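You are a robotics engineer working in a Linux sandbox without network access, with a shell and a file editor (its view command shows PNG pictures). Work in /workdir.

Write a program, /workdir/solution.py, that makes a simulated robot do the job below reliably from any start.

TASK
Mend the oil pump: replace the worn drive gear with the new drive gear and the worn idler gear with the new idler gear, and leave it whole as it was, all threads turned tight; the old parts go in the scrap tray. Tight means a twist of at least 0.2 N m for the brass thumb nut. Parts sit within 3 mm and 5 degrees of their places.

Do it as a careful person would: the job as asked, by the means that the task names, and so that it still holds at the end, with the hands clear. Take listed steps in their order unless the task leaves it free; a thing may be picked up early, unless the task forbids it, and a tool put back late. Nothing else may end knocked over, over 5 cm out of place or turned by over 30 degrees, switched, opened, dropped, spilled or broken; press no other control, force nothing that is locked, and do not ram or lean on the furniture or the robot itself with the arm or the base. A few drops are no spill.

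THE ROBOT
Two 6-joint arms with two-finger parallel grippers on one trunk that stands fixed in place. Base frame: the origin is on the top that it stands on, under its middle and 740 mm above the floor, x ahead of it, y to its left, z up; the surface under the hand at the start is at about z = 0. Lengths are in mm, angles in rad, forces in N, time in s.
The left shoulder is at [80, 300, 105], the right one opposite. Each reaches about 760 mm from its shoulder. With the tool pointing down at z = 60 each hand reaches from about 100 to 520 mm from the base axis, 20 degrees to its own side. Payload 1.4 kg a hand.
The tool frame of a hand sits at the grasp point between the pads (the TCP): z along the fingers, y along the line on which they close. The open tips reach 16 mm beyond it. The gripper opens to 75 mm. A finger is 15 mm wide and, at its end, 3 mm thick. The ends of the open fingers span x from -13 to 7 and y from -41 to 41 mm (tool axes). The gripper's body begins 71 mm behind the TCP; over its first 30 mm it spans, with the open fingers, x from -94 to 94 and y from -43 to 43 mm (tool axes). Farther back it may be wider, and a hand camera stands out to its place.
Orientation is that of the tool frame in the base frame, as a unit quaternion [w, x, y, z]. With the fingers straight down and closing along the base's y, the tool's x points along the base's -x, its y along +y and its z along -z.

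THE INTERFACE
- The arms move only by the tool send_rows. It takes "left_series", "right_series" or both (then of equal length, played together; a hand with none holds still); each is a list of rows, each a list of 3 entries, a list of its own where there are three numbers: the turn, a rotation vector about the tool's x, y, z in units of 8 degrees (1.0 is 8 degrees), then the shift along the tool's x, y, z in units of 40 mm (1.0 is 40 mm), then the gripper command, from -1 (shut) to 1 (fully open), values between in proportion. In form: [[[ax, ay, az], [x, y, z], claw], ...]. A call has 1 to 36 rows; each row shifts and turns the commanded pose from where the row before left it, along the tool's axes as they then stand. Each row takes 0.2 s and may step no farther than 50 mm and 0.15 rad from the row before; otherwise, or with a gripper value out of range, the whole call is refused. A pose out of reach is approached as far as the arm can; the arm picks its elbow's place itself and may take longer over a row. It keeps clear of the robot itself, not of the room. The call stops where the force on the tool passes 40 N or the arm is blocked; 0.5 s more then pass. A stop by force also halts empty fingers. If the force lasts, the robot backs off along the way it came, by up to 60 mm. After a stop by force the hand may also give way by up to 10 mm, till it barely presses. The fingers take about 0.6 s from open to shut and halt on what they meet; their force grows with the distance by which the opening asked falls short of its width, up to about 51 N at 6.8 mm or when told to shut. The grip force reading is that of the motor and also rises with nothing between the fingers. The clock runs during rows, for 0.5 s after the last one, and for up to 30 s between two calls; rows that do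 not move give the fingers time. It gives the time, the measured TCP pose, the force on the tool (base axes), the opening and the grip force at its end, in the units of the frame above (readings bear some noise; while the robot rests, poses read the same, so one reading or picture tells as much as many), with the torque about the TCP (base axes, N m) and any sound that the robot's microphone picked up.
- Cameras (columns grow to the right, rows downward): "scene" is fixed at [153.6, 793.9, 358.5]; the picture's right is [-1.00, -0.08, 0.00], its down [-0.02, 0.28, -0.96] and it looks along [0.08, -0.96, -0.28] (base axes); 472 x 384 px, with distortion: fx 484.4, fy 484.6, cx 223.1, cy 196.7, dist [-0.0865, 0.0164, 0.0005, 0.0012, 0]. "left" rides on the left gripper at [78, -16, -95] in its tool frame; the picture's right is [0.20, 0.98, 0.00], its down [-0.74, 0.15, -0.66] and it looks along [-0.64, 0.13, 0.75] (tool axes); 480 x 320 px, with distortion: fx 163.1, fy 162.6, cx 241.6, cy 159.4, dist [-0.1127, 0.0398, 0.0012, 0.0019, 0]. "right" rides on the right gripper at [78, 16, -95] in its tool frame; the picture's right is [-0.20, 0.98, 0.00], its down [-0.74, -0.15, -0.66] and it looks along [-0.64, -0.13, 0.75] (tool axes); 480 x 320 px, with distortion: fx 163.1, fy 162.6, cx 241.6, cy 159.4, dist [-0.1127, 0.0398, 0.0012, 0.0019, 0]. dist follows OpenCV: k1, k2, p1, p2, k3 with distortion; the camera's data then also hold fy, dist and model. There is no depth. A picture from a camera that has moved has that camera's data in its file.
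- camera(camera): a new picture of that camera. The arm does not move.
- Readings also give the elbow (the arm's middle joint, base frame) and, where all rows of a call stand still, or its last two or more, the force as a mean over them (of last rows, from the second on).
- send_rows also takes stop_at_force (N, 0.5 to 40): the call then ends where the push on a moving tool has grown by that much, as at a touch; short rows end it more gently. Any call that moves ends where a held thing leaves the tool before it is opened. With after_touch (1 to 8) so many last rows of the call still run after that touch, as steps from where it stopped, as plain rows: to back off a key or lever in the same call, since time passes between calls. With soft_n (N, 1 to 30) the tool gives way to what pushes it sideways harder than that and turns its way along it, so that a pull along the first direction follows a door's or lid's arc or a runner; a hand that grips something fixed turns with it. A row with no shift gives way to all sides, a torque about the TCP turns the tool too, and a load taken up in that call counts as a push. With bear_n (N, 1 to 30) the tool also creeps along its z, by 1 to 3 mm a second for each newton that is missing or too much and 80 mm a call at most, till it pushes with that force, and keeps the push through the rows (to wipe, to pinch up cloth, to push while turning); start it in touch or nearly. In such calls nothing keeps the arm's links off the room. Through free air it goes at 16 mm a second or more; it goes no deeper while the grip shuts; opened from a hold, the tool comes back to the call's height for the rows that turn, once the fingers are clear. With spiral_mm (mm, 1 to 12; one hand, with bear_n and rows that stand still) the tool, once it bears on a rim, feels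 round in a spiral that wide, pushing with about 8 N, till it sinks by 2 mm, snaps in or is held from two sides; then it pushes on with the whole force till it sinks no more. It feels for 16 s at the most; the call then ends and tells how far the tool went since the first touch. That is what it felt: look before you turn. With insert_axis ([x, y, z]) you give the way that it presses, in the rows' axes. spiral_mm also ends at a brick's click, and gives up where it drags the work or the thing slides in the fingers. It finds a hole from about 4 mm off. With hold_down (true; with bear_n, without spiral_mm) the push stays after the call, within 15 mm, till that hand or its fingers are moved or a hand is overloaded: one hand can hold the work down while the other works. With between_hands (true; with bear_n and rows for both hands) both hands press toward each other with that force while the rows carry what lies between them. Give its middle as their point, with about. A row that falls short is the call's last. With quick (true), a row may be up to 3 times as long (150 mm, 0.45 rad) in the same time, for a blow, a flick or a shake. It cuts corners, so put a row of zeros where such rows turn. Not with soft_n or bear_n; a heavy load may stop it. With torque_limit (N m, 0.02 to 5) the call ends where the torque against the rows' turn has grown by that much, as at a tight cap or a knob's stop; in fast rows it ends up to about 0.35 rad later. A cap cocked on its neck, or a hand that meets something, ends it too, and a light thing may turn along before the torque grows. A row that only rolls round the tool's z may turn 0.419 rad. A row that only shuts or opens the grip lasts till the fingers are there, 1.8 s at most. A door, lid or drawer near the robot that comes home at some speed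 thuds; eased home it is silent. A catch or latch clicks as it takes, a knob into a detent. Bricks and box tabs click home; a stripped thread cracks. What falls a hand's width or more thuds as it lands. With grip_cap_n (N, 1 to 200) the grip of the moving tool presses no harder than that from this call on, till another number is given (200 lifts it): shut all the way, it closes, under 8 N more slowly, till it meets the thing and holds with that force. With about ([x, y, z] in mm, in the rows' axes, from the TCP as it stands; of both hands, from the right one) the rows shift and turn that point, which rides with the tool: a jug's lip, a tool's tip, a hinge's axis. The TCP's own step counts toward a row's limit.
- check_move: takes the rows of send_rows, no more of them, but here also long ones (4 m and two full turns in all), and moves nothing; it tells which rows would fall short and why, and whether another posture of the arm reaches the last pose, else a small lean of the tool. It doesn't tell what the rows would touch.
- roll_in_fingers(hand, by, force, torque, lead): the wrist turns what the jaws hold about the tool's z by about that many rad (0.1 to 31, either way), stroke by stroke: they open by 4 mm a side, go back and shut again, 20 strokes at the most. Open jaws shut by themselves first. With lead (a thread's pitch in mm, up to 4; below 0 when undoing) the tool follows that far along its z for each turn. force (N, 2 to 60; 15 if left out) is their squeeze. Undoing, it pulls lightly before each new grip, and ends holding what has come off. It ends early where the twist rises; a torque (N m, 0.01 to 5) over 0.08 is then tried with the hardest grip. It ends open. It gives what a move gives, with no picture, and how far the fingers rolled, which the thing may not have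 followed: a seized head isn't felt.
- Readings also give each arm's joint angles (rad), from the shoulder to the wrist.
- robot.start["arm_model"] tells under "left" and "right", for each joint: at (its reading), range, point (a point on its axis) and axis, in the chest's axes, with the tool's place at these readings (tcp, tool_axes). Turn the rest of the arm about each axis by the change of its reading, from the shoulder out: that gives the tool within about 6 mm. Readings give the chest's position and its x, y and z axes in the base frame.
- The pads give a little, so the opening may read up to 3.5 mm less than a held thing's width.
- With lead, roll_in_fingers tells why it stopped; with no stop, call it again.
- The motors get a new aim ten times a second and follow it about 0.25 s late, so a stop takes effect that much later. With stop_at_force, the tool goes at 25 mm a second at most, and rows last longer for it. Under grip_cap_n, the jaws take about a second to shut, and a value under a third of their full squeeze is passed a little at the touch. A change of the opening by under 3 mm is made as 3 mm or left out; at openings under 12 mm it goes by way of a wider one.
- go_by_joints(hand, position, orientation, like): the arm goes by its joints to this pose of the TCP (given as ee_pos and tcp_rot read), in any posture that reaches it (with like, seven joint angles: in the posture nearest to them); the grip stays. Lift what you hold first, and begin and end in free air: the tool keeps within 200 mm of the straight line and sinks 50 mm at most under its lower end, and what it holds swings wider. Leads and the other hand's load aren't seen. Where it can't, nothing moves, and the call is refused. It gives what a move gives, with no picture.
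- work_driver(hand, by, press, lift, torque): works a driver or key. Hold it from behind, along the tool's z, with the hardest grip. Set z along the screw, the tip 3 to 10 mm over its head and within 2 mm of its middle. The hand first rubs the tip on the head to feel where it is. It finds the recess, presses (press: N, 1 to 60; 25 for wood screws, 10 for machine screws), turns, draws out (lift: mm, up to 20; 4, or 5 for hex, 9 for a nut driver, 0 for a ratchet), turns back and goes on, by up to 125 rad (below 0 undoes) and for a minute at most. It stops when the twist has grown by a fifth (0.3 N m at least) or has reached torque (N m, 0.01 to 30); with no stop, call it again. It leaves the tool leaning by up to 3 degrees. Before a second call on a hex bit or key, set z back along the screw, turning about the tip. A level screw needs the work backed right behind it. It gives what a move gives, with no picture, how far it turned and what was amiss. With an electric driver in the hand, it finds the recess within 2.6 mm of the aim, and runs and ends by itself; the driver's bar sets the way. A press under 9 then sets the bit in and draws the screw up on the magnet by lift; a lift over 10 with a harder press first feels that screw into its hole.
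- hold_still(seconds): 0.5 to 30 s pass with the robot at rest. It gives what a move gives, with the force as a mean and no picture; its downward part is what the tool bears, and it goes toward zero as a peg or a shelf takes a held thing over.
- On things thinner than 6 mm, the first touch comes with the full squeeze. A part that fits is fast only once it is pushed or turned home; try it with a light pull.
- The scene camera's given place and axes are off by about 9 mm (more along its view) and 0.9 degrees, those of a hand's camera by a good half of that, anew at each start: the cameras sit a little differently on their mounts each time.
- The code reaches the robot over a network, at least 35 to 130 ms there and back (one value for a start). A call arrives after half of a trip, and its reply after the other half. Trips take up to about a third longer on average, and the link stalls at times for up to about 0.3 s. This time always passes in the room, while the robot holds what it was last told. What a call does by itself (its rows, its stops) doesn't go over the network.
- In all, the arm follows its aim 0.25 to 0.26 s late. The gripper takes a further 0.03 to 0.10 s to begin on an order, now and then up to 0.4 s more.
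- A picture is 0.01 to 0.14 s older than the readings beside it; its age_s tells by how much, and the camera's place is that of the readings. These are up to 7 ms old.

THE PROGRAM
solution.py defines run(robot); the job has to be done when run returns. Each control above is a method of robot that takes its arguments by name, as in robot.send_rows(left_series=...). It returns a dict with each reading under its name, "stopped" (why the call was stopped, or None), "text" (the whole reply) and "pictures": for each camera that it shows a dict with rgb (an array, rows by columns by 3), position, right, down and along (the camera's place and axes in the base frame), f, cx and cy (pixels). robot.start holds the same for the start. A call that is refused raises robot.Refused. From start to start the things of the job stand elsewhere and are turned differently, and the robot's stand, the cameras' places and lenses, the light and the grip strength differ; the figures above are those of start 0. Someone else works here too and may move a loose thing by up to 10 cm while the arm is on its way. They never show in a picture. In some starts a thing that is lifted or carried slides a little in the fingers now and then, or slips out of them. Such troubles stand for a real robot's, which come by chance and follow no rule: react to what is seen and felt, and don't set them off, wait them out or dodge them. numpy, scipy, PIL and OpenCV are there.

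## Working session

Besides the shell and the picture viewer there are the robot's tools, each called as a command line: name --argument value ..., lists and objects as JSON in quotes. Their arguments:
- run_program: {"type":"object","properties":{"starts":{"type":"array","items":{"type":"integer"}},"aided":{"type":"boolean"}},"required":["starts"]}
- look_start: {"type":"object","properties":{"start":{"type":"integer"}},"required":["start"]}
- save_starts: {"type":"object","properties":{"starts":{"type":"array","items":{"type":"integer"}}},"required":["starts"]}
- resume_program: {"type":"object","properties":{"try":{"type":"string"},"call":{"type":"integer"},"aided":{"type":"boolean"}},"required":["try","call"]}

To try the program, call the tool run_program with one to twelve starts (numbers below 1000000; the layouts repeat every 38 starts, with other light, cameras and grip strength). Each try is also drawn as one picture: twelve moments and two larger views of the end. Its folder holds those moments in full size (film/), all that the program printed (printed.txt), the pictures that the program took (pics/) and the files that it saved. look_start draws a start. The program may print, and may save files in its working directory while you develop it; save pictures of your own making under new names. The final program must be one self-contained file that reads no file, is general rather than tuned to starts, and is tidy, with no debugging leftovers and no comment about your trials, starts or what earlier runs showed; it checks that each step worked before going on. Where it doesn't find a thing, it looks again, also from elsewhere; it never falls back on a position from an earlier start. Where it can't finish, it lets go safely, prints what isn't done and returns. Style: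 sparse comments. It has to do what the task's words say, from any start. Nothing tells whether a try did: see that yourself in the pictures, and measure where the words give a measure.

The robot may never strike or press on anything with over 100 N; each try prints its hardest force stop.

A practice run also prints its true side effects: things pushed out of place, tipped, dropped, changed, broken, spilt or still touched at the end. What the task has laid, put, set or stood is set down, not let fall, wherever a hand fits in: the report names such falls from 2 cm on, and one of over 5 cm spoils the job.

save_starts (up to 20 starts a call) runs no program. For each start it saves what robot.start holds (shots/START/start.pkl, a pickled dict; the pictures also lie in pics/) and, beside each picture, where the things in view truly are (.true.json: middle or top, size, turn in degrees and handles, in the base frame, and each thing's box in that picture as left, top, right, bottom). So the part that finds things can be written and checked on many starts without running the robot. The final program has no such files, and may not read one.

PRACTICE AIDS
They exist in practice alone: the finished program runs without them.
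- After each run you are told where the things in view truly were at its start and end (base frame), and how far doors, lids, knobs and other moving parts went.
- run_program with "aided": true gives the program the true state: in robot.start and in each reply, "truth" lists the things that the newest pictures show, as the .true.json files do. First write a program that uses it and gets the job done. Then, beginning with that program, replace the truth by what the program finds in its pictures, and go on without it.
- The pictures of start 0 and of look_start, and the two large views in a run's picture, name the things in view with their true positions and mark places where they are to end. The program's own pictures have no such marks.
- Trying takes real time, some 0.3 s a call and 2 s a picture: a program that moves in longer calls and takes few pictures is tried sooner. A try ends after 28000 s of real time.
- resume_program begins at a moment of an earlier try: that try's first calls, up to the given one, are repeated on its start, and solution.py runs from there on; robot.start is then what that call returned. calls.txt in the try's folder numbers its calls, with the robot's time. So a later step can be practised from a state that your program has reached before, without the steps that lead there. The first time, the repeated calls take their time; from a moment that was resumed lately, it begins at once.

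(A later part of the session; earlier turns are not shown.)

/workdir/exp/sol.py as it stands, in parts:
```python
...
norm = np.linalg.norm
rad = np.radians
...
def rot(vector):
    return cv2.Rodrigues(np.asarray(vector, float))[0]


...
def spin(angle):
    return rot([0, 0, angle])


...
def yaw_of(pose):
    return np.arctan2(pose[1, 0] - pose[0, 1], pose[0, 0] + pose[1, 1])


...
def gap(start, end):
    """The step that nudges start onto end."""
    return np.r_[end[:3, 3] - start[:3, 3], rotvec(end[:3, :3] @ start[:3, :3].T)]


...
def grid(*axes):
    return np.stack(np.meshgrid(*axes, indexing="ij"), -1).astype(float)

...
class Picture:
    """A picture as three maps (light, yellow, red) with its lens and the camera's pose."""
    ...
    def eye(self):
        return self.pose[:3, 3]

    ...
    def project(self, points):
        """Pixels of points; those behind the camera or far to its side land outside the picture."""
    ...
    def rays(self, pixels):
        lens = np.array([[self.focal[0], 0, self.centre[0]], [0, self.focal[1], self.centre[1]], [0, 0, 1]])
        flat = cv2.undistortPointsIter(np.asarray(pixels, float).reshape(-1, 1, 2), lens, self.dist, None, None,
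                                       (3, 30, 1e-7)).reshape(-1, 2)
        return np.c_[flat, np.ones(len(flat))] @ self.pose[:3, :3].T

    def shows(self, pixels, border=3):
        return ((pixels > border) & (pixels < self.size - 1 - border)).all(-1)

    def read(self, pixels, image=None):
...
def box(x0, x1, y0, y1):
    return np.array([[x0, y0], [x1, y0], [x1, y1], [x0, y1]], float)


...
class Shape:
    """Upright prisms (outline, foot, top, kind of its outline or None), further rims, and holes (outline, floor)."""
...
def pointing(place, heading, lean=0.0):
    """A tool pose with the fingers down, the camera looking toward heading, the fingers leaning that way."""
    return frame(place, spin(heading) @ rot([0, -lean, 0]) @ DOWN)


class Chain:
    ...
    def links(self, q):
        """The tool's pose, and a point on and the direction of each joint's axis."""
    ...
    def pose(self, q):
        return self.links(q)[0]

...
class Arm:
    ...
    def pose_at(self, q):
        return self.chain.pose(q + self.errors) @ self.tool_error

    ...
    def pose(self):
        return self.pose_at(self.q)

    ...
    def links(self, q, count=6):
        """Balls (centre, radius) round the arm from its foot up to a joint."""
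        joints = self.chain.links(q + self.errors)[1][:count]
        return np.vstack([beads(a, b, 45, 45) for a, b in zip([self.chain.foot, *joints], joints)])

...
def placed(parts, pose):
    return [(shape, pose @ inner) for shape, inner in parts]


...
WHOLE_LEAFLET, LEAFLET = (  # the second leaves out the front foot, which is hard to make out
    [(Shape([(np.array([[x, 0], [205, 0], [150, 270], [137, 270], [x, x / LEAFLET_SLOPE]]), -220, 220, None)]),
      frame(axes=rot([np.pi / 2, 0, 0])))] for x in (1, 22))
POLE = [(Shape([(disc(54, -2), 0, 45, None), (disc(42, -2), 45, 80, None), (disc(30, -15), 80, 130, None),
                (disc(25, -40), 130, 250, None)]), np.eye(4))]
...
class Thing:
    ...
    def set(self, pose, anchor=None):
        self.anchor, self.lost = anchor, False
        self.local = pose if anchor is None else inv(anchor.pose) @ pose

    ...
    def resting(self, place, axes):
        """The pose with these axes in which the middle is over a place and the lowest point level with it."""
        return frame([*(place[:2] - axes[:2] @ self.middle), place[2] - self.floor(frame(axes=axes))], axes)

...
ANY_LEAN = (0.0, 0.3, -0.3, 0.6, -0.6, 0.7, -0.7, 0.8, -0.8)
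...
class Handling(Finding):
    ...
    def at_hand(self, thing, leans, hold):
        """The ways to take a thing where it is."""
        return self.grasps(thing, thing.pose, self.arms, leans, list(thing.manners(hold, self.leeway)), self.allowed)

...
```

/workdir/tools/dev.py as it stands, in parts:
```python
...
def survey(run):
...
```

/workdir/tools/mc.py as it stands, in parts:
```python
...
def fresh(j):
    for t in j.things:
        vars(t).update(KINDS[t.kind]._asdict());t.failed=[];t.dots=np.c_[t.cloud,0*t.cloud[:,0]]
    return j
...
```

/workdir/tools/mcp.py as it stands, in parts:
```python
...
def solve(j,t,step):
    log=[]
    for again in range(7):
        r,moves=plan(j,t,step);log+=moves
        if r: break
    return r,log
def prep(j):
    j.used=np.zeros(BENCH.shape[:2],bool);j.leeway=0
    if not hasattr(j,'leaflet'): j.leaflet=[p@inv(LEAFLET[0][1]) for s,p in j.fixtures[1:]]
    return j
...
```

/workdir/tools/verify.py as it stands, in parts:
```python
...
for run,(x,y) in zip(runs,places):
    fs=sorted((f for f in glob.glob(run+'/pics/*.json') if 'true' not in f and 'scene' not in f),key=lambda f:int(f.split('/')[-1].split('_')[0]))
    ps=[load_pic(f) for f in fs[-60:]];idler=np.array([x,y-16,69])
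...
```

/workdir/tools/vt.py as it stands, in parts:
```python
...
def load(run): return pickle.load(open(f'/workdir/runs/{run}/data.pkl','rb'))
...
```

```bash
cd /workdir; cat exp/y_state.py; echo ------; cat exp/y_case.py; echo ------; cat exp/harness.py; echo -----; cat tools/cc.py; echo ----; cat exp/y.py
```

```text
from dbg import *
def rebuild(rec,start):
    S=pickle.load(open(f'/workdir/exp/state_{start}.pkl','rb'));rec.start=pickle.load(open(f'/workdir/shots/{start}/start.pkl','rb'))
    j=Job(rec);STATE['job']=j;r=rec.hold_still(seconds=.5)
    for a,m in zip(j.arms,S['mounts']): a.note(r);a.mount=m;a.goal=a.q;a.opening=a.width;a.relax()
    j.survey=Survey(j.arms,np.eye(4));j.survey.state,j.survey.spread=S['state'],S['spread'];j.survey.publish()
    j.fixtures+=[(LEAFLET[0][0],p) for p in S['leaf']];j.plain,j.busy=S['plain'],S['busy'];j.tray.set(S['tray'])
    for g in j.new: g.set(j.survey.pose@g.seat,j.survey)
    for g,x in zip(j.worn,(-30,30)): g.set(j.tray.pose@frame([x,0,4]),j.tray)
    j.active=max(j.arms,key=lambda a:norm(a.q-j.home(a)));return j
wrap_m(Handling,'allowed',lambda r,t,j,thing,g:r and t>.1 and log('  allowed',r,g.arm.side,round(g.turn,1),g.lean,g.rise,g.roll,g.skew))
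@guarded
def run(rec):
    S=pickle.load(open('/workdir/exp/state_1072.pkl','rb'));j=rebuild(rec,1072);first=4
    for g,p in zip(j.new,S['new']): g.set(p)
    for n,p in zip(j.nuts,([155,-81],[155,-2])): n.set(upright([*p,0]))
    j.cover.set(upright([373,-294,0],rad(156+90)));j.worn[1].set(j.survey.pose@j.worn[1].seat,j.survey)
    j.worn[0].set(S['gear']);j.worn[0].lose()
    STATE['k']=first-1;steps=j.steps()[first:8];j.steps=lambda:steps
    Job.__getstate__=lambda s:{k:v for k,v in s.__dict__.items() if k!='steps'}
    j.work()
------
from dbg import *
Job.TRIES=9
@guarded
def run(rec):
    t=rec.start['time_s'];run,k=min([(440,('076_start39',4)),(2071,('076_start44',6)),(1814,('076_start43',6))],key=lambda p:abs(p[0]-t))[1]
    j=rec.restore(run,k);STATE['job']=j;rec.last=rec.start;j.used=np.zeros(BENCH.shape[:2],bool)
    j.plain=pickle.load(open(f'/workdir/runs/{run}/ck_1.pkl','rb'))[1].plain
    if '43' in run: j.cover.set(frame([290,-88,146]));j.cover.lose();j.cover.misses=[]
    print(j.attempt(*j.steps()[8]));j.attempt('clear',j.withdraw,None)
------
"""Development only: records calls, keeps checkpoints."""
import pickle,glob,os,json,traceback,numpy as np
np.set_printoptions(precision=2,suppress=True,linewidth=200)
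DEG=np.array([1,1,1,57.296,57.296,57.296])
REC=None
def _rec(): return REC
class Rec:
    def __init__(s,robot):
        global REC
        REC=s;s.robot=robot;s.start=robot.start;s.Refused=robot.Refused;s.n=0;s.log=[];s.shots=[];s.truth={};s.last=None
        s.seen(robot.start)
    def __reduce__(s): return (_rec,())
    def seen(s,r):
        t=r.get('truth')
        if t: s.raw_truth=t
    def __getattr__(s,name):
        f=getattr(s.robot,name)
        def call(**k):
            r=f(**k);s.n+=1;s.seen(r)
            s.log.append((s.n,name,k,{a:b for a,b in r.items() if a!='pictures'}))
            if name!='camera' and 'time_s' in r: s.last=r
            return r
        return call
    def keep(s,tag,picture,**k):
        s.shots.append(dict(tag=tag,n=s.n,rgb=picture.rgb,pose=picture.pose.copy(),raw=dict(f=picture.focal[0],fy=picture.focal[1],cx=picture.centre[0],cy=picture.centre[1],dist=picture.dist),hand=list(picture.hand),truth=getattr(s,'raw_truth',None),**k))
    def checkpoint(s,name,state):
        pickle.dump((s.n,state),open(f'ck_{name}.pkl','wb'));print('CHECKPOINT',name,'call',s.n)
    def restore(s,run,name):
        s.n,state=pickle.load(open(glob.glob(f'/workdir/runs/{run}*/ck_{name}.pkl')[0],'rb'));return state
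    def save(s): pickle.dump(dict(log=s.log,shots=s.shots),open('data.pkl','wb'))
def guarded(f):
    def run(robot):
        rec=Rec(robot)
        try: f(rec)
        except Exception: print(traceback.format_exc())
        finally: rec.save()
    return run
def show(tag,a,goal=None):
    from sol import gap
    r=a.reply;h=a.side
    print(f"[{REC.n} {r['time_s']}] {tag} {h[0]}",a.pose[:3,3],'' if goal is None else gap(goal,a.pose)*DEG,'F',r[h+'_force'],r[h+'_torque'],'w',r[h+'_width'],r[h+'_grip_force'],r['stopped'] or '')
def extra(r):
    "the reply's text without the plain readings"
    return ' | '.join(l for l in r['text'].split('\n') if not l.startswith(('left_','right_','chest','time_s')))
def tr(*names):
    for t in REC.raw_truth:
        if any(n in t['name'] for n in names): print('      truth',t['name'],t.get('centre',t.get('top')),'yaw',t.get('yaw'),'tilt',t.get('tilt'),t.get('foot_top_z'))
-----
"""The cover cases that had no grasp, offline."""
from mc import *
Arm.allows=lambda a,p:True;Workplace.use=lambda j,a:None
CASES={'39':('076_start39',4,(367,-175,0),-151,11),'40':('076_start40',10,(141,-452,0),168,180),'44':('076_start44',6,(230,-136,0),-104,180),'43':('076_start43',6,(222,-146,0),-103,180)}
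def case(k,dyaw=90):
    run,ck,p,yaw,tilt=CASES[k];j=fresh(load(run,ck));t=j.cover;j.leeway=0
    if k not in('39','44'): t.set(t.resting(np.array(p,float),spin(rad(yaw+dyaw))@rot([0,rad(tilt),0])))
    return j,t
def draw(j,name):
    im=np.zeros(BENCH.shape[:2]+(3,),np.uint8);im[j.plain]=90
    im[j.known(j.fixtures)]=(120,60,60);im[footprint(placed(PUMP[:1],j.survey.pose))]=(0,200,200);im[footprint(placed(PUMP[1:],j.survey.pose))]=(0,120,200)
    for t in j.things: im[footprint(t.shapes)]={'tray':(0,0,200),'cover':(255,255,255),'nut':(0,255,255)}.get(t.kind,(0,255,0))
    return cv2.resize(im[::-1,::-1],None,fx=2,fy=2,interpolation=cv2.INTER_NEAREST)
if __name__=='__main__':
    ims=[]
    for k in CASES:
        j,t=case(k);ims.append(draw(j,k))
        for lee in (0,24):
            j.leeway=lee;w=j.at_hand(t,ANY_LEAN,t.holds[0]);print(k,t.place,round(np.degrees(np.arctan2(*t.pose[1::-1,1]))),lee,[(round(c,1),g.arm.side,round(g.turn),g.lean,g.hold.width,g.rise) for c,g in w][:6])
    cv2.imwrite('/workdir/view/a.png',np.vstack([np.hstack(ims[:2]),np.hstack(ims[2:])]))
----
from dbg import *
@guarded
def run(rec): go(rec)
```

```bash
cd /workdir; grep -n "def hand_balls" -A16 src/*.py | cut -d- -f3-; grep -n "def links" -A12 src/d_arm.py | cut -d- -f2-; grep -n "def reach\|def bearing" -A4 src/d_arm.py | cut -d- -f2-; grep -n "def solve" -A22 src/d_arm.py | cut -d- -f2-; grep -n "def sweep" -A10 src/d_arm.py | cut -d- -f2-;  grep -n "def clearance" -A14 src/c_shapes.py | cut -d- -f2-
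```

```text
src/c_shapes.py:154:def hand_balls(width):
    """Balls (centre, radius) that fill the hand, in the tool's frame."""
    parts = [beads([x, -24, -91], [x, 24, -91], 22, 22) for x in (-75, -55, -35, -15)]
    parts += [beads([-44, 0, -110], [-44, 0, -170], 35, 35), beads([-84, 0, -166], [-44, 0, -240], 45, 45),
              beads([0, 0, -140], [60, 0, -135], 14, 14), beads([90, -22, -110], [90, 22, -110], 20, 20)]
    for z in (14, 11, 8, 4.5, 1, -3, -7, -12, -18, -25, -33, -43, -55, -66):
        outer, inner, back = (np.interp(-z, -Finger.Z, side) for side in (Finger.OUTER, Finger.INNER, Finger.BACK))
        r = (outer - inner) / 2
        row = beads([Finger.FRONT - r, inner + r, z], [max(back, -94) + r, inner + r, z], 1.5 * r, 1.5 * r)
        parts += [carried(at, np.c_[row[:, :3], np.full(len(row), r)]) for at in Finger.poses(width)]
    return np.vstack(parts)


def visible(picture, edges, others):
    """Which of these edges show, with others (shape, pose) and the picture's own hand about."""
    shown = picture.shows(picture.project(edges.points))
    for shape, pose in list(others) + picture.hand:
26:    def links(self, q):
        """The tool's pose, and a point on and the direction of each joint's axis."""
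        turned, moved, points, axes = np.eye(3), np.zeros(3), np.empty((6, 3)), np.empty((6, 3))
        for i, angle in enumerate(q - self.rest):
            points[i], axes[i] = turned @ self.points[i] + moved, turned @ self.axes[i]
            turned = turned @ rot(self.axes[i] * angle)
            moved = points[i] - turned @ self.points[i]
        return frame(moved, turned) @ self.tool, points, axes

    def pose(self, q):
        return self.links(q)[0]

    def jacobian(self, q):
-
265:    def links(self, q, count=6):
        """Balls (centre, radius) round the arm from its foot up to a joint."""
        joints = self.chain.links(q + self.errors)[1][:count]
        return np.vstack([beads(a, b, 45, 45) for a, b in zip([self.chain.foot, *joints], joints)])

    def find_mount(self, openings=(OPEN, 45.0, 20.0)):
        """Finds where the camera truly sits from the fingers in its picture."""
        pictures = []
        for opening in openings:
            self.grip(opening)
            pictures.append((self.look(), self.width))
            pictures[-1][0].pose = self.given_mount
        steps = np.arange(-18, 18.1, 1.5)
133:    def reach(self, points):
        return norm((points - self.chain.foot)[..., :2], axis=-1)

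136:    def bearing(self, point):
        return np.arctan2(*(point - self.chain.foot)[1::-1])

    def sweep(self, start, end, step):
        """Joint readings along a straight line of the joints."""
51:    def solve(self, goal, q=None, spare=0.005):
        """Joint angles for a pose. At the joints' limits the place is kept and the tool leans."""
        low, high = self.limits[0] + spare, self.limits[1] - spare
        q = (self.seed(goal) if q is None else q).clip(low, high)
        weights = np.array([1, 1, 1, 20, 20, 20.0])
        for _ in range(40):
            pose, jacobian = self.jacobian(q)
            error, jacobian, free = gap(pose, goal) * weights, jacobian * weights[:, None], np.ones(6, bool)
            for _ in range(3):
                part = jacobian * free
                step = np.linalg.solve(part.T @ part + 0.5 * np.eye(6), part.T @ error)
                stuck = ((q <= low) & (step < 0)) | ((q >= high) & (step > 0))
                if not stuck.any():
                    break
                free &= ~stuck
            size = np.abs(step).max()
            q = (q + step * min(1, 0.3 / max(size, 1e-9))).clip(low, high)
            if size < 1e-4:
                break
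        return q


class Shot(Picture):
-
124:    def solve(self, goal, q=None, spare=0.03):
        """Joint readings for a true pose."""
        q = self.chain.solve(goal @ inv(self.tool_error), None if q is None else q + self.errors, -0.1)
        for _ in range(2):
            read = self.chain.pose(q - self.errors)
            read[:3, 3] += goal[:3, 3] - self.pose_at(q - self.errors)[:3, 3]
            q = self.chain.solve(read, q - self.errors, spare) + self.errors
        return q - self.errors

    def reach(self, points):
        return norm((points - self.chain.foot)[..., :2], axis=-1)

    def bearing(self, point):
        return np.arctan2(*(point - self.chain.foot)[1::-1])

    def sweep(self, start, end, step):
        """Joint readings along a straight line of the joints."""
        distance = norm(gap(self.chain.pose(start), self.chain.pose(end))[:3])
        count = int(max(1.1 * distance / step, np.abs(end - start).max() / min(0.13, step / 120))) + 1
        return list(np.linspace(start, end, count + 1)[1:])

    def line(self, start, end, step):
        """Joint readings along a straight line of the tool."""
139:    def sweep(self, start, end, step):
        """Joint readings along a straight line of the joints."""
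        distance = norm(gap(self.chain.pose(start), self.chain.pose(end))[:3])
        count = int(max(1.1 * distance / step, np.abs(end - start).max() / min(0.13, step / 120))) + 1
        return list(np.linspace(start, end, count + 1)[1:])

    def line(self, start, end, step):
        """Joint readings along a straight line of the tool."""
        a, b = self.chain.pose(start)[:3, 3], self.chain.pose(end)[:3, 3]
        count = max(1, int(np.ceil(max(norm(b - a) / step, np.abs(end - start).max() / min(0.13, step / 80)))))
        path = []
92:def clearance(balls, shapes):
    """The least distance from balls (centre, radius) to shapes (shape, pose), up to 40."""
    least = 40.0
    for shape, pose in shapes:
        local = apply(inv(pose), balls[:, :3])
        near = norm(np.maximum(shape.low - local, local - shape.high).clip(0), axis=1) - balls[:, 3] < least
        if near.any():
            least = min(least, (shape.distance(local[near]) - balls[near, 3]).min())
    return least


def hidden(points, eye, shape, pose):
    """Which points a shape at that pose hides from the eye."""
    back = inv(pose)
    points, eye = apply(back, points), apply(back, eye)
```

```bash
cd /workdir; ls -d runs/*start18 runs/*start1006 runs/*start1044 runs/*start1082 2>/dev/null; ls runs/*start18/ck_* 2>/dev/null | head -20; cat exp/dbg.py; cd tools; python3 - <<'E'
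from dev import *
ims=[]
B=grid(np.arange(-200,1000,4),np.arange(-900,901,4),[0])[:,:,0]
for run in sorted(glob.glob('/workdir/runs/08[34]_*'))[2:14]:
    fs=sorted((f for f in glob.glob(run+'/pics/*.json') if 'scene' not in f),key=lambda f:int(f.split('/')[-1].split('_')[0]))[8:20]
    L=[]
    for f in fs:
        j=json.load(open(f));rgb=cv2.imread(f[:-5]+'.png');p=Picture(dict(j,rgb=rgb));px=p.project(B)
        v=p.read(px,rgb.astype(np.float32));ok=p.shows(px)&((v.max(2)>62)|(v[...,0]>1.5*v[...,2]))
        L.append(np.where(ok[...,None],v,np.nan))
    im=np.nan_to_num(np.nanmedian(L,0)).astype(np.uint8)
    for x in (0,620,700): im[int((x+200)/4),::3]=(0,0,255)
    im=np.ascontiguousarray(im[::-1,::-1]);cv2.putText(im,run[-4:],(3,14),0,.5,(0,0,255),1);ims.append(im)
cv2.imwrite('/workdir/view/a.png',np.vstack([np.hstack(ims[i:i+3]) for i in range(0,12,3)]))
E
```

```text
runs/038_start18
runs/040_start18
runs/047_start1006
runs/054_start1044
runs/071_start1082
runs/038_start18/ck_0.pkl
runs/038_start18/ck_1.pkl
runs/038_start18/ck_2.pkl
runs/038_start18/ck_3.pkl
runs/038_start18/ck_4.pkl
runs/038_start18/ck_5.pkl
runs/040_start18/ck_0.pkl
runs/040_start18/ck_1.pkl
runs/040_start18/ck_2.pkl
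runs/040_start18/ck_3.pkl
runs/040_start18/ck_4.pkl
runs/040_start18/ck_5.pkl
runs/040_start18/ck_6.pkl
runs/040_start18/ck_7.pkl
runs/040_start18/ck_8.pkl
runs/040_start18/ck_9.pkl
"""Development only: logs the job's inner steps."""
import sol,harness,time,os,sys
from sol import *
from harness import *
def R(): return harness.REC
OUT=[]
_oi=Picture.__init__
def _pi(s,raw,pose=None): _oi(s,raw,pose);s.rgb=np.asarray(raw['rgb'])
Picture.__init__=_pi
Arm.force=property(lambda a:np.array(a.reply[a.side+'_force']))
def log(*a):
    r=R();t=r.last['time_s'] if r.last else 0
    s=f'[{r.n} {t:.0f}] '+' '.join(str(x) for x in a)
    open('log.txt','a').write(s+'\n')
def P(pose): return np.r_[pose[:3,3],np.degrees(pose[:2,2]),np.degrees(yaw_of(pose))].round(1)
def truth(thing):
    key={'nut':'nut','cover':'cover','tray':'tray'}.get(thing.kind,thing.name)
    L=[t for t in getattr(R(),'raw_truth',[]) if key in t['name'] and 'centre' in t]
    if not L: return ''
    t=min(L,key=lambda t:norm(np.array(t['centre'][:2])-thing.pose[:2,3]))
    return f"T{t['centre'][:2]} z{t['foot_top_z'][0]} y{t['yaw']} t{t['tilt']}"
def wrap_m(cls,name,after=None,before=None):
    o=getattr(cls,name)
    def f(*a,**k):
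        if before: before(*a,**k)
        t=time.time();r=o(*a,**k)
        if after: after(r,time.time()-t,*a,**k)
        return r
    setattr(cls,name,f)
STATE={}
def keep(r,t,arm):
    j=STATE.get('job');rec=R()
    import cv2
    rec.keep(STATE.get('step',''),r,q=r.q,side=arm.side,width=r.width,tool=r.tool,
             things=[(x.name,x.kind,x.pose,x.lost,type(x.anchor).__name__) for x in j.things],pump=j.survey.pose if j.survey else None)
    rec.shots[-1]['truth']=None
wrap_m(Arm,'look',keep)
LIKES=[]
ol=sol.likeness
def lk(p,v): r=ol(p,v);LIKES.append(r);return r
sol.likeness=lk
def L():
    s=' '.join(f'{x:.2f}' for x in LIKES[-4:]);LIKES.clear();return s
N=lambda:f'#{len(R().shots)-1}'
o_s=Survey.sight
def sg(s,shot,*a,**k):
    b=shot.refresh().tool.copy();r=o_s(s,shot,*a,**k)
    if STATE['job'].survey: log('  pump',N(),f'{r:.2f}',(gap(b,shot.tool)*DEG).round(1))
    return r
Survey.sight=sg
o_h=Finding.sight
def hs(j,arm,thing,doubt):
    b=thing.pose;LIKES.clear()
    try: return o_h(j,arm,thing,doubt)
    finally:
        if thing.anchor is not j.survey: log('  sight',N(),thing.name,L(),P(thing.pose),'d',(thing.pose-b)[:3,3].round(1),truth(thing))
Finding.sight=hs
o_hh=Finding.sight_held
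def hh(j,shot):
    arm=shot.arm;t=j.held_by(arm);b=t.local;LIKES.clear();o_hh(j,shot);log('  held',N(),L(),t.local[:3,3].round(1),'d',(gap(b,t.local)*DEG).round(1),'at',P(t.pose),'w',arm.width,truth(t))
Finding.sight_held=hh
o_r=sol.recognise
def rg(thing,place,shots,others,tilts,*a):
    t=time.time();r=o_r(thing,place,shots,others,tilts,*a);STATE['rec']=(place,len(tilts),f'{time.time()-t:.1f}s');return r
sol.recognise=rg
o_j=sol.judge
def jg(thing,poses,shots,others):
    LIKES.clear();r=o_j(thing,poses,shots,others)
    log('  judge',N(),thing.name,*STATE['rec'],f'spare {r[0]:.2f}',np.round(LIKES,2),apply(r[2],thing.middle).round(0),'tilt',round(np.degrees(tilt_of(r[2]))),r[3].ravel());return r
sol.judge=jg
wrap_m(Finding,'find',lambda r,t,j,*w:log(' FOUND',[(x.name,x.place.round(0),round(np.degrees(tilt_of(x.pose))),type(x.anchor).__name__,truth(x)) for x in w]))
wrap_m(Finding,'search_pump',lambda r,t,j,thing,*a:log(' search_pump',N(),thing.name,'lost' if thing.lost else P(thing.local),f'{max(LIKES or [0]):.2f}',truth(thing)),lambda *a:LIKES.clear())
wrap_m(Job,'sort_gears',lambda r,t,j:log(' sort',r,[g.signs.ravel() for g in j.new]))
wrap_m(Handling,'choose',lambda r,t,j,thing,*a:log(' choose',thing.name,r and (r.arm.side,round(r.turn,2),r.lean,round(r.hold.width),r.rise,r.roll,r.skew),f'{t:.1f}s'))
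wrap_m(Handling,'put',before=lambda j,arm,pose,*a:log(' put',arm.side,pose is not None and (P(pose),round(np.degrees(tilt_of(pose))))))
wrap_m(Handling,'let_go',before=lambda j,arm,*a:log(' let go',P(j.held_by(arm).pose),arm.force))
wrap_m(Handling,'close_on',lambda r,t,j,thing,g:log(' closed',thing.name,g.arm.width,(apply(inv(g.arm.pose)@thing.pose,g.hold.height*UP)-PINCH).round(1)))
wrap_m(Job,'strokes',lambda r,t,j,arm,nut:log('  strokes',arm.side,np.round(r,1)))
wrap_m(Job,'comes_off',lambda r,t,j,arm:log('  pull',r,arm.pose[2,3].round(1),arm.force))
def pressed(r,t,arm,poses,*a,**k):
    j=STATE['job'];h=j.held_by(arm)
    if h and h.seat is not None and norm(j.over_seat(h)[:2,3])<20: log('   press',P(j.over_seat(h)),arm.force)
wrap_m(Arm,'press',pressed)
def sent(r,t,arm,*a,**k):
    if not r: log('   STOP',arm.side,P(arm.pose),arm.force,arm.reply[arm.side+'_torque'],extra(arm.reply)[-230:])
    elif 'heard' in arm.reply['text'] or 'sound' in arm.reply['text']: log('   SOUND',extra(arm.reply)[-200:])
wrap_m(Arm,'send',sent)
wrap_m(Job,'tighten',lambda r,t,j,arm,nut,*a:log('  tighten',r,[e[3][arm.side+'_torque'][2] for e in R().log[-10:] if e[1]=='send_rows']))
wrap_m(Job,'regrip',before=lambda j,arm,nut,*a:log('   stroke end',arm.twist,arm.force,'grip',arm.reply[arm.side+'_grip_force'],arm.width,'z',nut.local[2,3].round(1),truth(nut)))
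o_fe=sol.fit_edges
def fe(pose,views,*a,**k):
    r=o_fe(pose,views,*a,**k)
    if sys._getframe(1).f_code.co_name=='check_down': log('  inspect',f'{r.support:.2f}',r.count,(gap(pose,r.pose)*DEG).round(1))
    return r
sol.fit_edges=fe
def begin(j,title,step,thing):
    STATE['job']=j;STATE['step']=title;log('STEP',title)
    k=STATE['k']=STATE.get('k',-1)+1
    pickle.dump((R().n,j),open(f'ck_{k}.pkl','wb'))
wrap_m(Job,'attempt',before=begin)
def pr(*a):
    print(*a);log('PRINT',*a)
    if sys.exc_info()[0] and not issubclass(sys.exc_info()[0],Trouble): print(traceback.format_exc()[-900:])
sol.print=pr
def go(rec,run=None,first=0,last=99,ck=None):
    j=rec.restore(run,first if ck is None else ck) if run else Job(rec)
    STATE['job']=j;STATE['k']=first-1
    steps=j.steps()[first:last+1];j.steps=lambda:steps
    Job.__getstate__=lambda s:{k:v for k,v in s.__dict__.items() if k!='steps'}
    t=time.process_time();j.work();print('sim',rec.last['time_s'],'calls',rec.n,'pics',len(rec.shots),'cpu',round(time.process_time()-t))<stdin>:11: RuntimeWarning: All-NaN slice encountered
```

View /workdir/view/a.png

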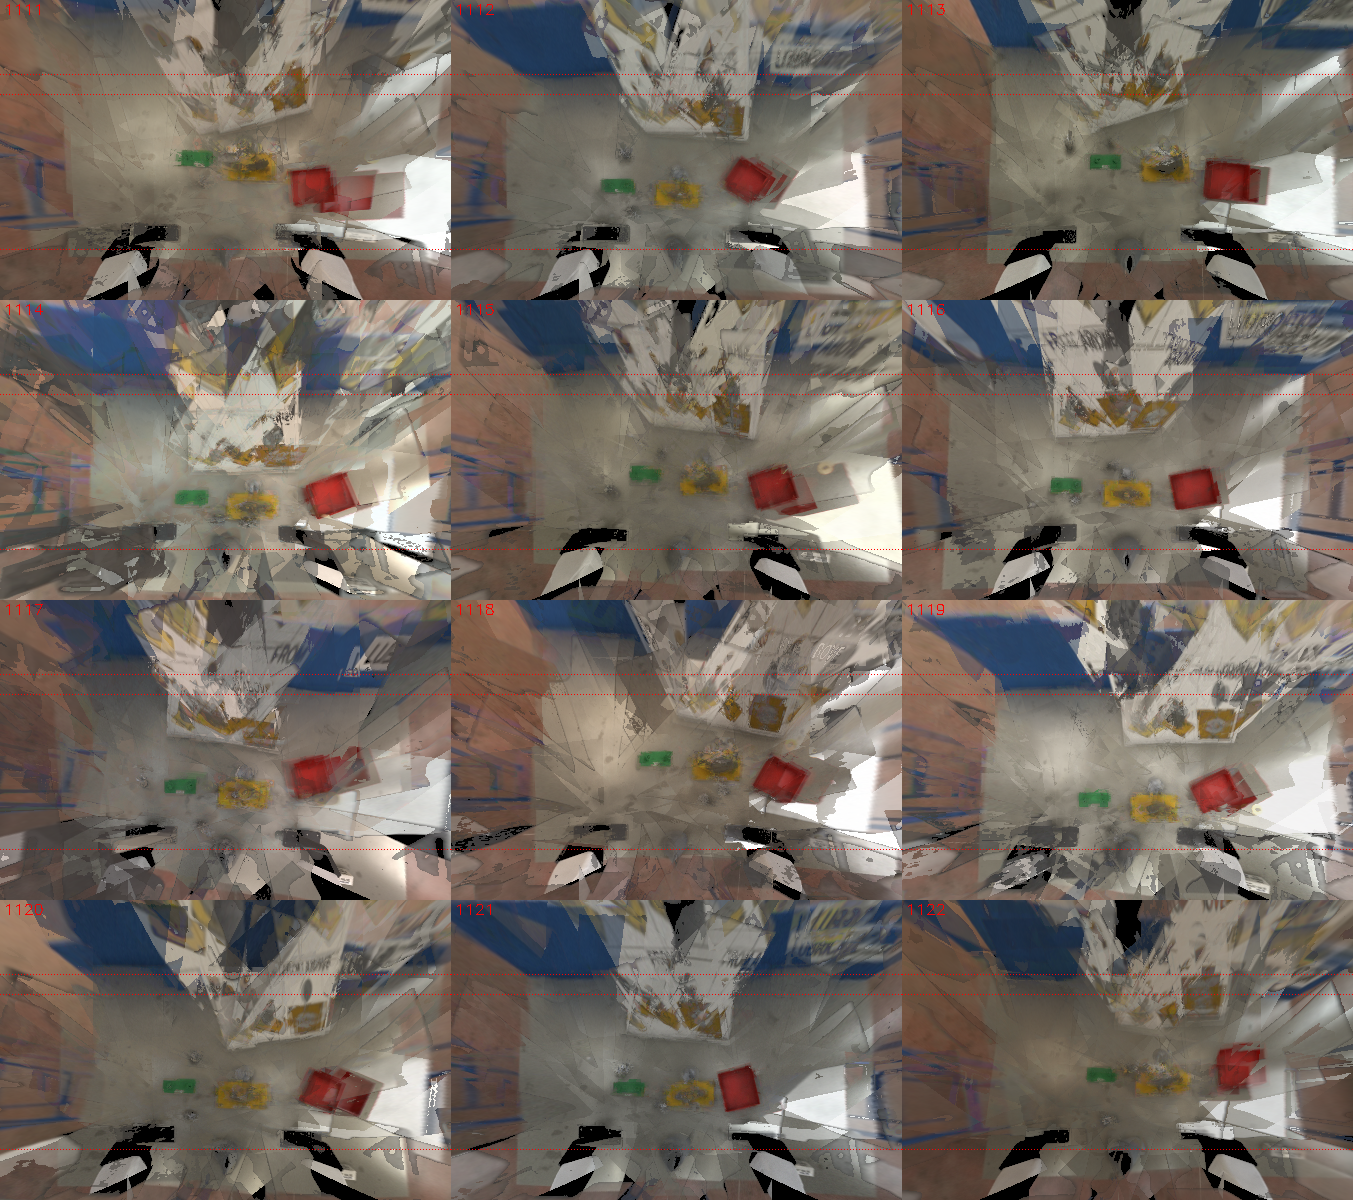

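```bash
cd /workdir/tools; cat > far.py <<'E'
from mcp import *
j=prep(fresh(load('040_start18',6)));t=j.new[0];a=j.arms[0]
print(j.survey.pose[:3,3],[ (p[:3,3],np.degrees(yaw_of(p))) for p in j.leaflet],a.side,a.chain.foot)
for lean in (0,.3,.6,.8,1.0):
    for r in np.arange(450,800,10):
        g=pointing(a.chain.foot*[1,1,0]+[r,0,25],0,lean);m=gap(a.pose_at(a.solve(g)),g);q=a.solve(g)
        if norm(m[:3])>1.5 or norm(m[3:])>.015: break
    g=pointing(a.chain.foot*[1,1,0]+[r-10,0,25],0,lean)
    print(lean,r-10,a.solve(g),g[:3,2],a.chain.links(a.solve(g))[1][:,[0,2]].round().tolist())
for x in (600,660,700):
    t.set(t.resting(np.array([x,187,0.]),spin(np.pi/2)@rot([0,rad(90),0])))
    wall=[(Shape([(box(x+19,x+60,-700,700),0,100,None)]),np.eye(4))]
    j.fixtures=POLE+placed(LEAFLET,j.leaflet[0])+wall
    for lee in (0,16):
        j.leeway=lee
        for h in t.holds:
            w=j.at_hand(t,ANY_LEAN,h);print(x,lee,h.width,[(round(c,1),g.arm.side,round(g.turn),g.lean,round(g.hold.width),g.rise,g.roll,round(g.skew,1)) for c,g in w][:4])
E
python3 far.py
```

```text
[227.7 -46.2   0. ] [(array([ 444., -176.,    0.]), np.float64(12.0))] left [ 60.2 300.    0. ]
0 460 [ 0.   1.1  0.5  1.5  1.6 -0. ] [ 0.  0. -1.] [[60.0, 64.0], [80.0, 105.0], [317.0, 221.0], [565.0, 270.0], [605.0, 197.0], [567.0, 161.0]]
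0.3 540 [ 0.   1.2  0.2  1.3  1.6 -0. ] [ 0.3  0.  -1. ] [[60.0, 64.0], [80.0, 105.0], [330.0, 191.0], [568.0, 273.0], [630.0, 216.0], [604.0, 169.0]]
0.6 610 [ 0.   1.2  0.4  0.9  1.6 -0. ] [ 0.6  0.  -0.8] [[60.0, 64.0], [80.0, 105.0], [324.0, 206.0], [572.0, 255.0], [647.0, 217.0], [635.0, 166.0]]
0.8 660 [ 0.   1.2  0.4  0.7  1.6 -0. ] [ 0.7  0.  -0.7] [[60.0, 64.0], [80.0, 105.0], [331.0, 189.0], [579.0, 231.0], [660.0, 209.0], [659.0, 156.0]]
1.0 700 [ 0.   1.3  0.5  0.4  1.6 -0. ] [ 0.8  0.  -0.5] [[60.0, 64.0], [80.0, 105.0], [331.0, 187.0], [583.0, 199.0], [667.0, 194.0], [676.0, 142.0]]
600 0 11.0 [(np.float64(7.2), 'left', 3, 0.0, 11, 0, -0.35, 0), (np.float64(7.5), 'left', 3, 0.3, 11, 0, -0.7, 0), (np.float64(8.1), 'left', 0, 0.6, 11, 0, -0.7, 0), (np.float64(8.3), 'left', 0, 0.7, 11, 0, -0.7, 0)]
600 0 37.0 [(np.float64(11.6), 'left', 0, 0.8, 24, 0, 0, 1.6), (np.float64(11.7), 'left', 0, 0.7, 24, 0, 0, 1.6), (np.float64(12.0), 'left', 0, 0.6, 24, 0, 0, 1.6)]
600 16 11.0 [(np.float64(6.6), 'left', 3, 0.0, 11, 0, -0.35, 0), (np.float64(7.2), 'left', 3, 0.3, 11, 0, -0.7, 0), (np.float64(7.6), 'left', 0, 0.6, 11, 0, -0.7, 0), (np.float64(7.9), 'left', 0, 0.7, 11, 0, -0.7, 0)]
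600 16 37.0 [(np.float64(10.6), 'left', 3, 0.0, 37, 7, -0.7, 0), (np.float64(10.8), 'left', 3, 0.3, 37, 7, -0.7, 0), (np.float64(11.6), 'left', 0, 0.8, 24, 0, 0, 1.6), (np.float64(11.7), 'left', 0, 0.7, 24, 0, 0, 1.6)]
660 0 11.0 [(np.float64(10.2), 'left', 3, 0.0, 11, 0, -0.7, 0), (np.float64(10.5), 'left', 3, 0.3, 11, 0, -0.7, 0), (np.float64(11.1), 'left', 0, 0.6, 11, 0, -0.7, 0), (np.float64(11.2), 'left', 0, 0.7, 11, 0, -0.7, 0)]
660 0 37.0 [(np.float64(14.5), 'left', 0, 0.8, 24, 0, 0, 1.6), (np.float64(14.6), 'left', 0, 0.7, 24, 0, 0, 1.6), (np.float64(15.0), 'left', 0, 0.6, 24, 0, 0, 1.6)]
660 16 11.0 [(np.float64(9.9), 'left', 3, 0.0, 11, 0, -0.7, 0), (np.float64(10.1), 'left', 3, 0.3, 11, 0, -0.7, 0), (np.float64(10.6), 'left', 0, 0.6, 11, 0, -0.7, 0), (np.float64(10.9), 'left', 0, 0.7, 11, 0, -0.7, 0)]
660 16 37.0 [(np.float64(13.8), 'left', 3, 0.3, 37, 7, -0.7, 0), (np.float64(14.5), 'left', 0, 0.8, 24, 0, 0, 1.6), (np.float64(14.6), 'left', 0, 0.7, 24, 0, 0, 1.6), (np.float64(15.0), 'left', 0, 0.6, 24, 0, 0, 1.6)]
700 0 11.0 [(np.float64(13.0), 'left', 3, 0.0, 11, 0, -0.7, 0), (np.float64(13.2), 'left', 3, 0.3, 11, 0, -0.7, 0), (np.float64(13.8), 'left', 0, 0.6, 11, 0, -0.7, 0), (np.float64(14.0), 'left', 0, 0.7, 11, 0, -0.7, 0)]
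700 0 37.0 [(np.float64(17.1), 'left', 0, 0.8, 24, 0, 0, 1.6)]
700 16 11.0 [(np.float64(12.6), 'left', 3, 0.0, 11, 0, -0.7, 0), (np.float64(12.9), 'left', 3, 0.3, 11, 0, -0.7, 0), (np.float64(13.3), 'left', 0, 0.6, 11, 0, -0.7, 0), (np.float64(13.7), 'left', 0, 0.7, 11, 0, -0.7, 0)]
700 16 37.0 [(np.float64(16.5), 'left', 3, 0.3, 37, 7, -0.7, 0), (np.float64(16.8), 'left', 3, 0.0, 37, 7, -0.7, 0), (np.float64(17.1), 'left', 0, 0.8, 24, 0, 0, 1.6)]
```

```bash
cd /workdir; cat runs/084_start1121/printed.txt | cut -c1-260; cat runs/081_start1087/printed.txt | cut -c1-260; grep -l "left the tool" runs/*/printed.txt | xargs grep -c "thumb nut tight.*left the tool" | grep -v ":0"; cat tools/replay.py; sed -n 150,262p src/d_arm.py
```

```text
A thumb nut is tight: the twist reads 0.49 N m.
Trying to screw a thumb nut tight: the right arm was stopped: stopped in row 15 (right hand): the held thing left the tool; the commanded pose is now the measured one
Trying to screw a thumb nut tight: the right arm was stopped: stopped in row 14 (right hand): the held thing left the tool; the commanded pose is now the measured one
Trying to screw a thumb nut tight: the right arm was stopped: stopped in row 14 (right hand): the held thing left the tool; the commanded pose is now the measured one
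Trying to screw a thumb nut tight: the right arm was stopped: stopped in row 14 (right hand): the held thing left the tool; the commanded pose is now the measured one
A thumb nut is tight: the twist reads 0.48 N m.
The pump is mended.
A thumb nut is tight: the twist reads 0.52 N m.
Trying to screw a thumb nut tight: the right arm was stopped: stopped in row 15 (right hand): the held thing left the tool; the commanded pose is now the measured one
A thumb nut is tight: the twist reads 0.46 N m.
The pump is mended.
runs/036_start1001/printed.txt:1
runs/036_start1002/printed.txt:1
runs/039_start22/printed.txt:1
runs/039_start7/printed.txt:1
runs/041_start29/printed.txt:1
runs/042_start74/printed.txt:1
runs/064_start1064/printed.txt:1
runs/081_start1087/printed.txt:1
runs/084_start1121/printed.txt:4
"""Offline replay of an unaided try: ideal moves, the recorded picture nearest to each look."""
from dev import *
import dev
Workplace.leeway=0.0
class Fake:
    Refused=RuntimeError
    def __init__(s,run):
        s.start=pickle.load(open(f"/workdir/shots/{run.split('start')[1]}/start.pkl",'rb'));s.pics=[];s.cursor=0;s.lo,s.hi=0,1e9
        for f in sorted(glob.glob(f'/workdir/runs/{run}/pics/*.json'),key=lambda f:int(f.split('/')[-1].split('_')[0])):
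            n,side=f.split('/')[-1][:-5].split('_')[:2]
            if int(n) and side in SIDES:
                j=json.load(open(f));j['rgb']=cv2.imread(f[:-5]+'.png')[...,::-1]
                u,_,v=np.linalg.svd(np.array([j['right'],j['down'],j['along']]).T);s.pics.append((int(n),side,j,frame(j['position'],u@v)))
def send(a,steps,spare=2,**k):
    for x in steps:
        if np.isscalar(x): a.opening=a.width=x
        else: a.q=a.goal
    a.reply=dict(a.reply,stopped=None);return True
def shot_of(a,i):
    n,side,j,pose=a.robot.pics[i];shot=Shot(j);shot.rgb=j['rgb'];shot.n=n
    want=shot.pose@inv(a.given_mount);a.q=a.chain.solve(want,a.q if norm(gap(a.chain.pose(a.q),want)[3:])<.6 else None,-0.1);return shot.taken(a)
def look(a):
    r=a.robot;want=a.chain.pose(a.q)@a.given_mount
    d=[norm(gap(want,p)*[1,1,1,150,150,150])+(abs(i-r.cursor)>0)*6+min(abs(i-r.cursor),20)*.2+1e6*(side!=a.side or not r.lo<=n<=r.hi) for i,(n,side,j,p) in enumerate(r.pics)]
    i=int(np.argmin(d));r.cursor=i+1;shot=shot_of(a,i);shot.off=d[i];return shot
Arm.send,Arm.look,Arm.relax=send,look,lambda a:None
def crop_of(p,P,r=45,k=3,edges=None):
    c=np.clip(p.project(P),r,p.size-r).astype(int);box=(c[0]-r,c[1]-r,c[0]+r,c[1]+r);pts=[]
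    if edges is not None and len(edges):
        px,n=edges.in_picture(p);a=agreement(p,px,n);pts=[(px[a>.3],(0,255,0)),(px[a<=.3],(255,0,0))]
    return zoom(dict(rgb=(255*(p.rgb/255.)**.7).astype(np.uint8)),box,k,pts)
def save(rows,name='a'):
    w=max(len(r) for r in rows);cv2.imwrite(f'/workdir/view/{name}.png',np.vstack([np.hstack(r+[0*r[0]]*(w-len(r))) for r in rows])[...,::-1])
CASES=[]
o_judge,o_id=dev.judge,Finding.identify
def judge(thing,poses,shots,others):
    r=o_judge(thing,poses,shots,others);CASES.append((thing,poses,shots,others,r))
    print('   judge',thing.name,[s.n for s in shots],'off',[round(s.off) for s in shots],f'spare {r[0]:.2f}','like',np.round([likeness(p,view_of(s,thing.parts,others)) for p,s in zip(poses,shots)],2),
          apply(r[2],thing.middle).round(0),'tilt',round(np.degrees(tilt_of(r[2]))),r[3].ravel());return r
dev.judge=judge
def identify(j,wanted,place):
    print(' identify',place);return o_id(j,wanted,place)
Finding.identify=identify
        for share in np.arange(1, count) / count:
            q = start + share * (end - start)
            path.append(self.chain.solve(frame(a + share * (b - a), self.chain.pose(q)[:3, :3]), q, 0.02))
        return path + [end]

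    def row(self, aim, step):
        shift, turn = step.reshape(2, 3) @ aim[:3, :3]
        return [(turn / rad(8)).round(6).tolist(), (shift / 40).round(6).tolist(), 2 * self.opening / OPEN - 1]

    def allows(self, poses):
        """Whether the robot's own check lets the tool come through true poses to the last of them."""
        path = [*np.linspace(self.q, self.solve(poses[0]), 12)[1:], *map(self.solve, poses[1:])]
        aims = [self.aim, *map(self.chain.pose, path[:-1]), self.aim_for(path[-1], np.sign(path[-1] - path[-2]))]
        rows = [self.row(a, gap(a, b)) for a, b in zip(aims, aims[1:])]
        return f" {len(rows)} (" not in self.robot.check_move(**{self.side + "_series": rows})["text"]

    def send(self, steps, spare=2, **options):
        """Plays aims (poses) and openings (numbers); spare of them may be out of reach. False if it was stopped."""
        rows, marks, longest = [], [], 3 if options.get("quick") else 1
        for index, aim in enumerate(steps):
            if np.isscalar(aim):
                self.opening, aim = aim, self.aim
            step = gap(self.aim, aim)
            count = int(max(norm(step[:3]) / 49, norm(step[3:]) / 0.147) / longest) + 1
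            for _ in range(count):
                rows.append(self.row(self.aim, step / count))
                marks.append((steps[index + 1:], self.opening))
                self.aim = nudged(self.aim, step / count)
        for first in range(0, len(rows), 36):
            reply = self.note(self.robot.send_rows(**{self.side + "_series": rows[first:first + 36]}, **options))
            short = re.search(r"out of reach\D*(\d+)", reply["text"])
            if reply["stopped"] or short:
                self.aim = self.chain.pose(self.q)
                self.relax()
                self.reply = reply
                if reply["stopped"] or not spare:
                    return False
                rest, self.opening = marks[first + int(short[1]) - 1]
                return bool(rest) and self.send(rest, spare - 1, **options)
        return True

    def aim_for(self, q, way=np.zeros(6)):
        """The aim that brings joints moving that way to rest at q."""
        lever = self.chain.jacobian(q)[1][2]
        lead = way * (self.DRAG + self.DRAG_BY_REACH * np.abs(lever)) + lever * self.load / self.STIFFNESS
        lead += np.select([way < 0, way > 0], self.trim, self.trim.mean(0))
        return self.chain.pose((q + lead).clip(self.chain.limits[0] + 0.004, self.chain.limits[1] - 0.004))

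    def follow(self, path, learn=False, ease=True, **options):
        """Plays joint readings and openings, then eases the aim to where no joint creeps."""
        begin, at, way, steps = self.q, self.q, np.zeros(6), []
        for q in path:
            if np.isscalar(q):
                steps.append(q)
                continue
            moving = np.abs(q - at) > 0.0012
            way, at, self.goal = np.where(moving, np.sign(q - at), way), np.where(moving, q, at), q
            steps.append(self.aim_for(at, way))
        if ease:
            steps += [steps[-1], self.aim_for(self.goal)]
        done = self.send(steps, **options)
        if done and learn:
            far = np.abs(self.q - begin) > 0.02
            self.trim += 0.15 * (self.goal - self.q).clip(-0.006, 0.006) * np.array([way < 0, way > 0]) * far
        return done

    def through(self, poses, step, start=None):
        """Joint readings along straight lines through true poses."""
        path = [self.q if start is None else start]
        for pose in poses:
            near = norm(gap(self.pose_at(path[-1]), pose)[3:]) < 0.8
            path += self.line(path[-1], self.solve(pose, path[-1] if near else None), step)
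        return path[1:]

    def move(self, goal, step=40.0, **options):
        return self.follow(self.through([goal], step), learn=True, **options)

    def press(self, poses, step=2.0, **options):
        """Moves through poses that may lie beyond what the tool touches."""
        return self.follow(self.through(poses, step), ease=False, **options)

    def settle(self, goal, within, point=(0, 0, 0), rise=6.0):
        """Comes down to a pose until a point of the tool is close. Returns the shift that the goal needed."""
        shift = np.zeros(3)
        for attempt in range(5):
            if attempt:
                shift -= 0.7 * miss.clip(-4, 4)
                self.move(shifted(goal, shift + rise * UP), 8)
            self.move(shifted(goal, shift), 5)
            miss = apply(self.pose, point) - apply(goal, point)
            if norm(miss * [1, 1, 0.5]) < within:
                break
        return shift

    def relax(self):
        """Sets the aim anew to where the arm is."""
        for aim in (self.aim_for(self.q), self.chain.pose(self.q)):
            x, y, z, w = Rotation.from_matrix(aim[:3, :3]).as_quat()
            try:
                self.note(self.robot.go_by_joints(hand=self.side, position=aim[:3, 3].tolist(),
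                                                  orientation=[w, x, y, z],
                                                  like=list(self.reply[self.side + "_joint angles"])))
            except self.robot.Refused:
                continue
            self.aim = aim
            return

    def grip(self, opening, **options):
        return self.send([opening], **options)

    def look(self):
        shot = Shot(self.robot.camera(camera=self.side)["pictures"][self.side])
        self.q = self.chain.solve(shot.pose @ inv(self.given_mount), self.q, -0.1)
```

```bash
cd /workdir/tools; python3 - <<'E'
from dev import *
d='/workdir/runs/084_start1120/pics/'
for n in (294,297,299,302,942,1465):
    j=json.load(open(f'{d}{n}_left.json'));rgb=cv2.imread(f'{d}{n}_left.png')[...,::-1].astype(float);p=Picture(dict(j,rgb=rgb))
    blue=cv2.GaussianBlur(rgb[...,2]-1.4*rgb[...,0]-6,(0,0),1)>0
    v,u=np.nonzero(blue);r=p.rays(np.c_[u,v]);m=(np.abs(r[:,1]/r[:,0]-.3)<.08)&(r[:,0]>0)
    s=r[m,2]/r[m,0]
    if len(s)<50: continue
    lo,hi=np.percentile(s,[.5,99.5]);dx=-p.eye[2]/lo
    print(n,'foot x',round(p.eye[0]+dx),'top',round(p.eye[2]+hi*dx))
E
```

```text
294 foot x 741 top 105
297 foot x 743 top 104
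299 foot x 745 top 85
302 foot x 742 top 105Traceback (most recent call last):
  File "<stdin>", line 4, in <module>
FileNotFoundError: [Errno 2] No such file or directory: '/workdir/runs/084_start1120/pics/942_left.json'
```

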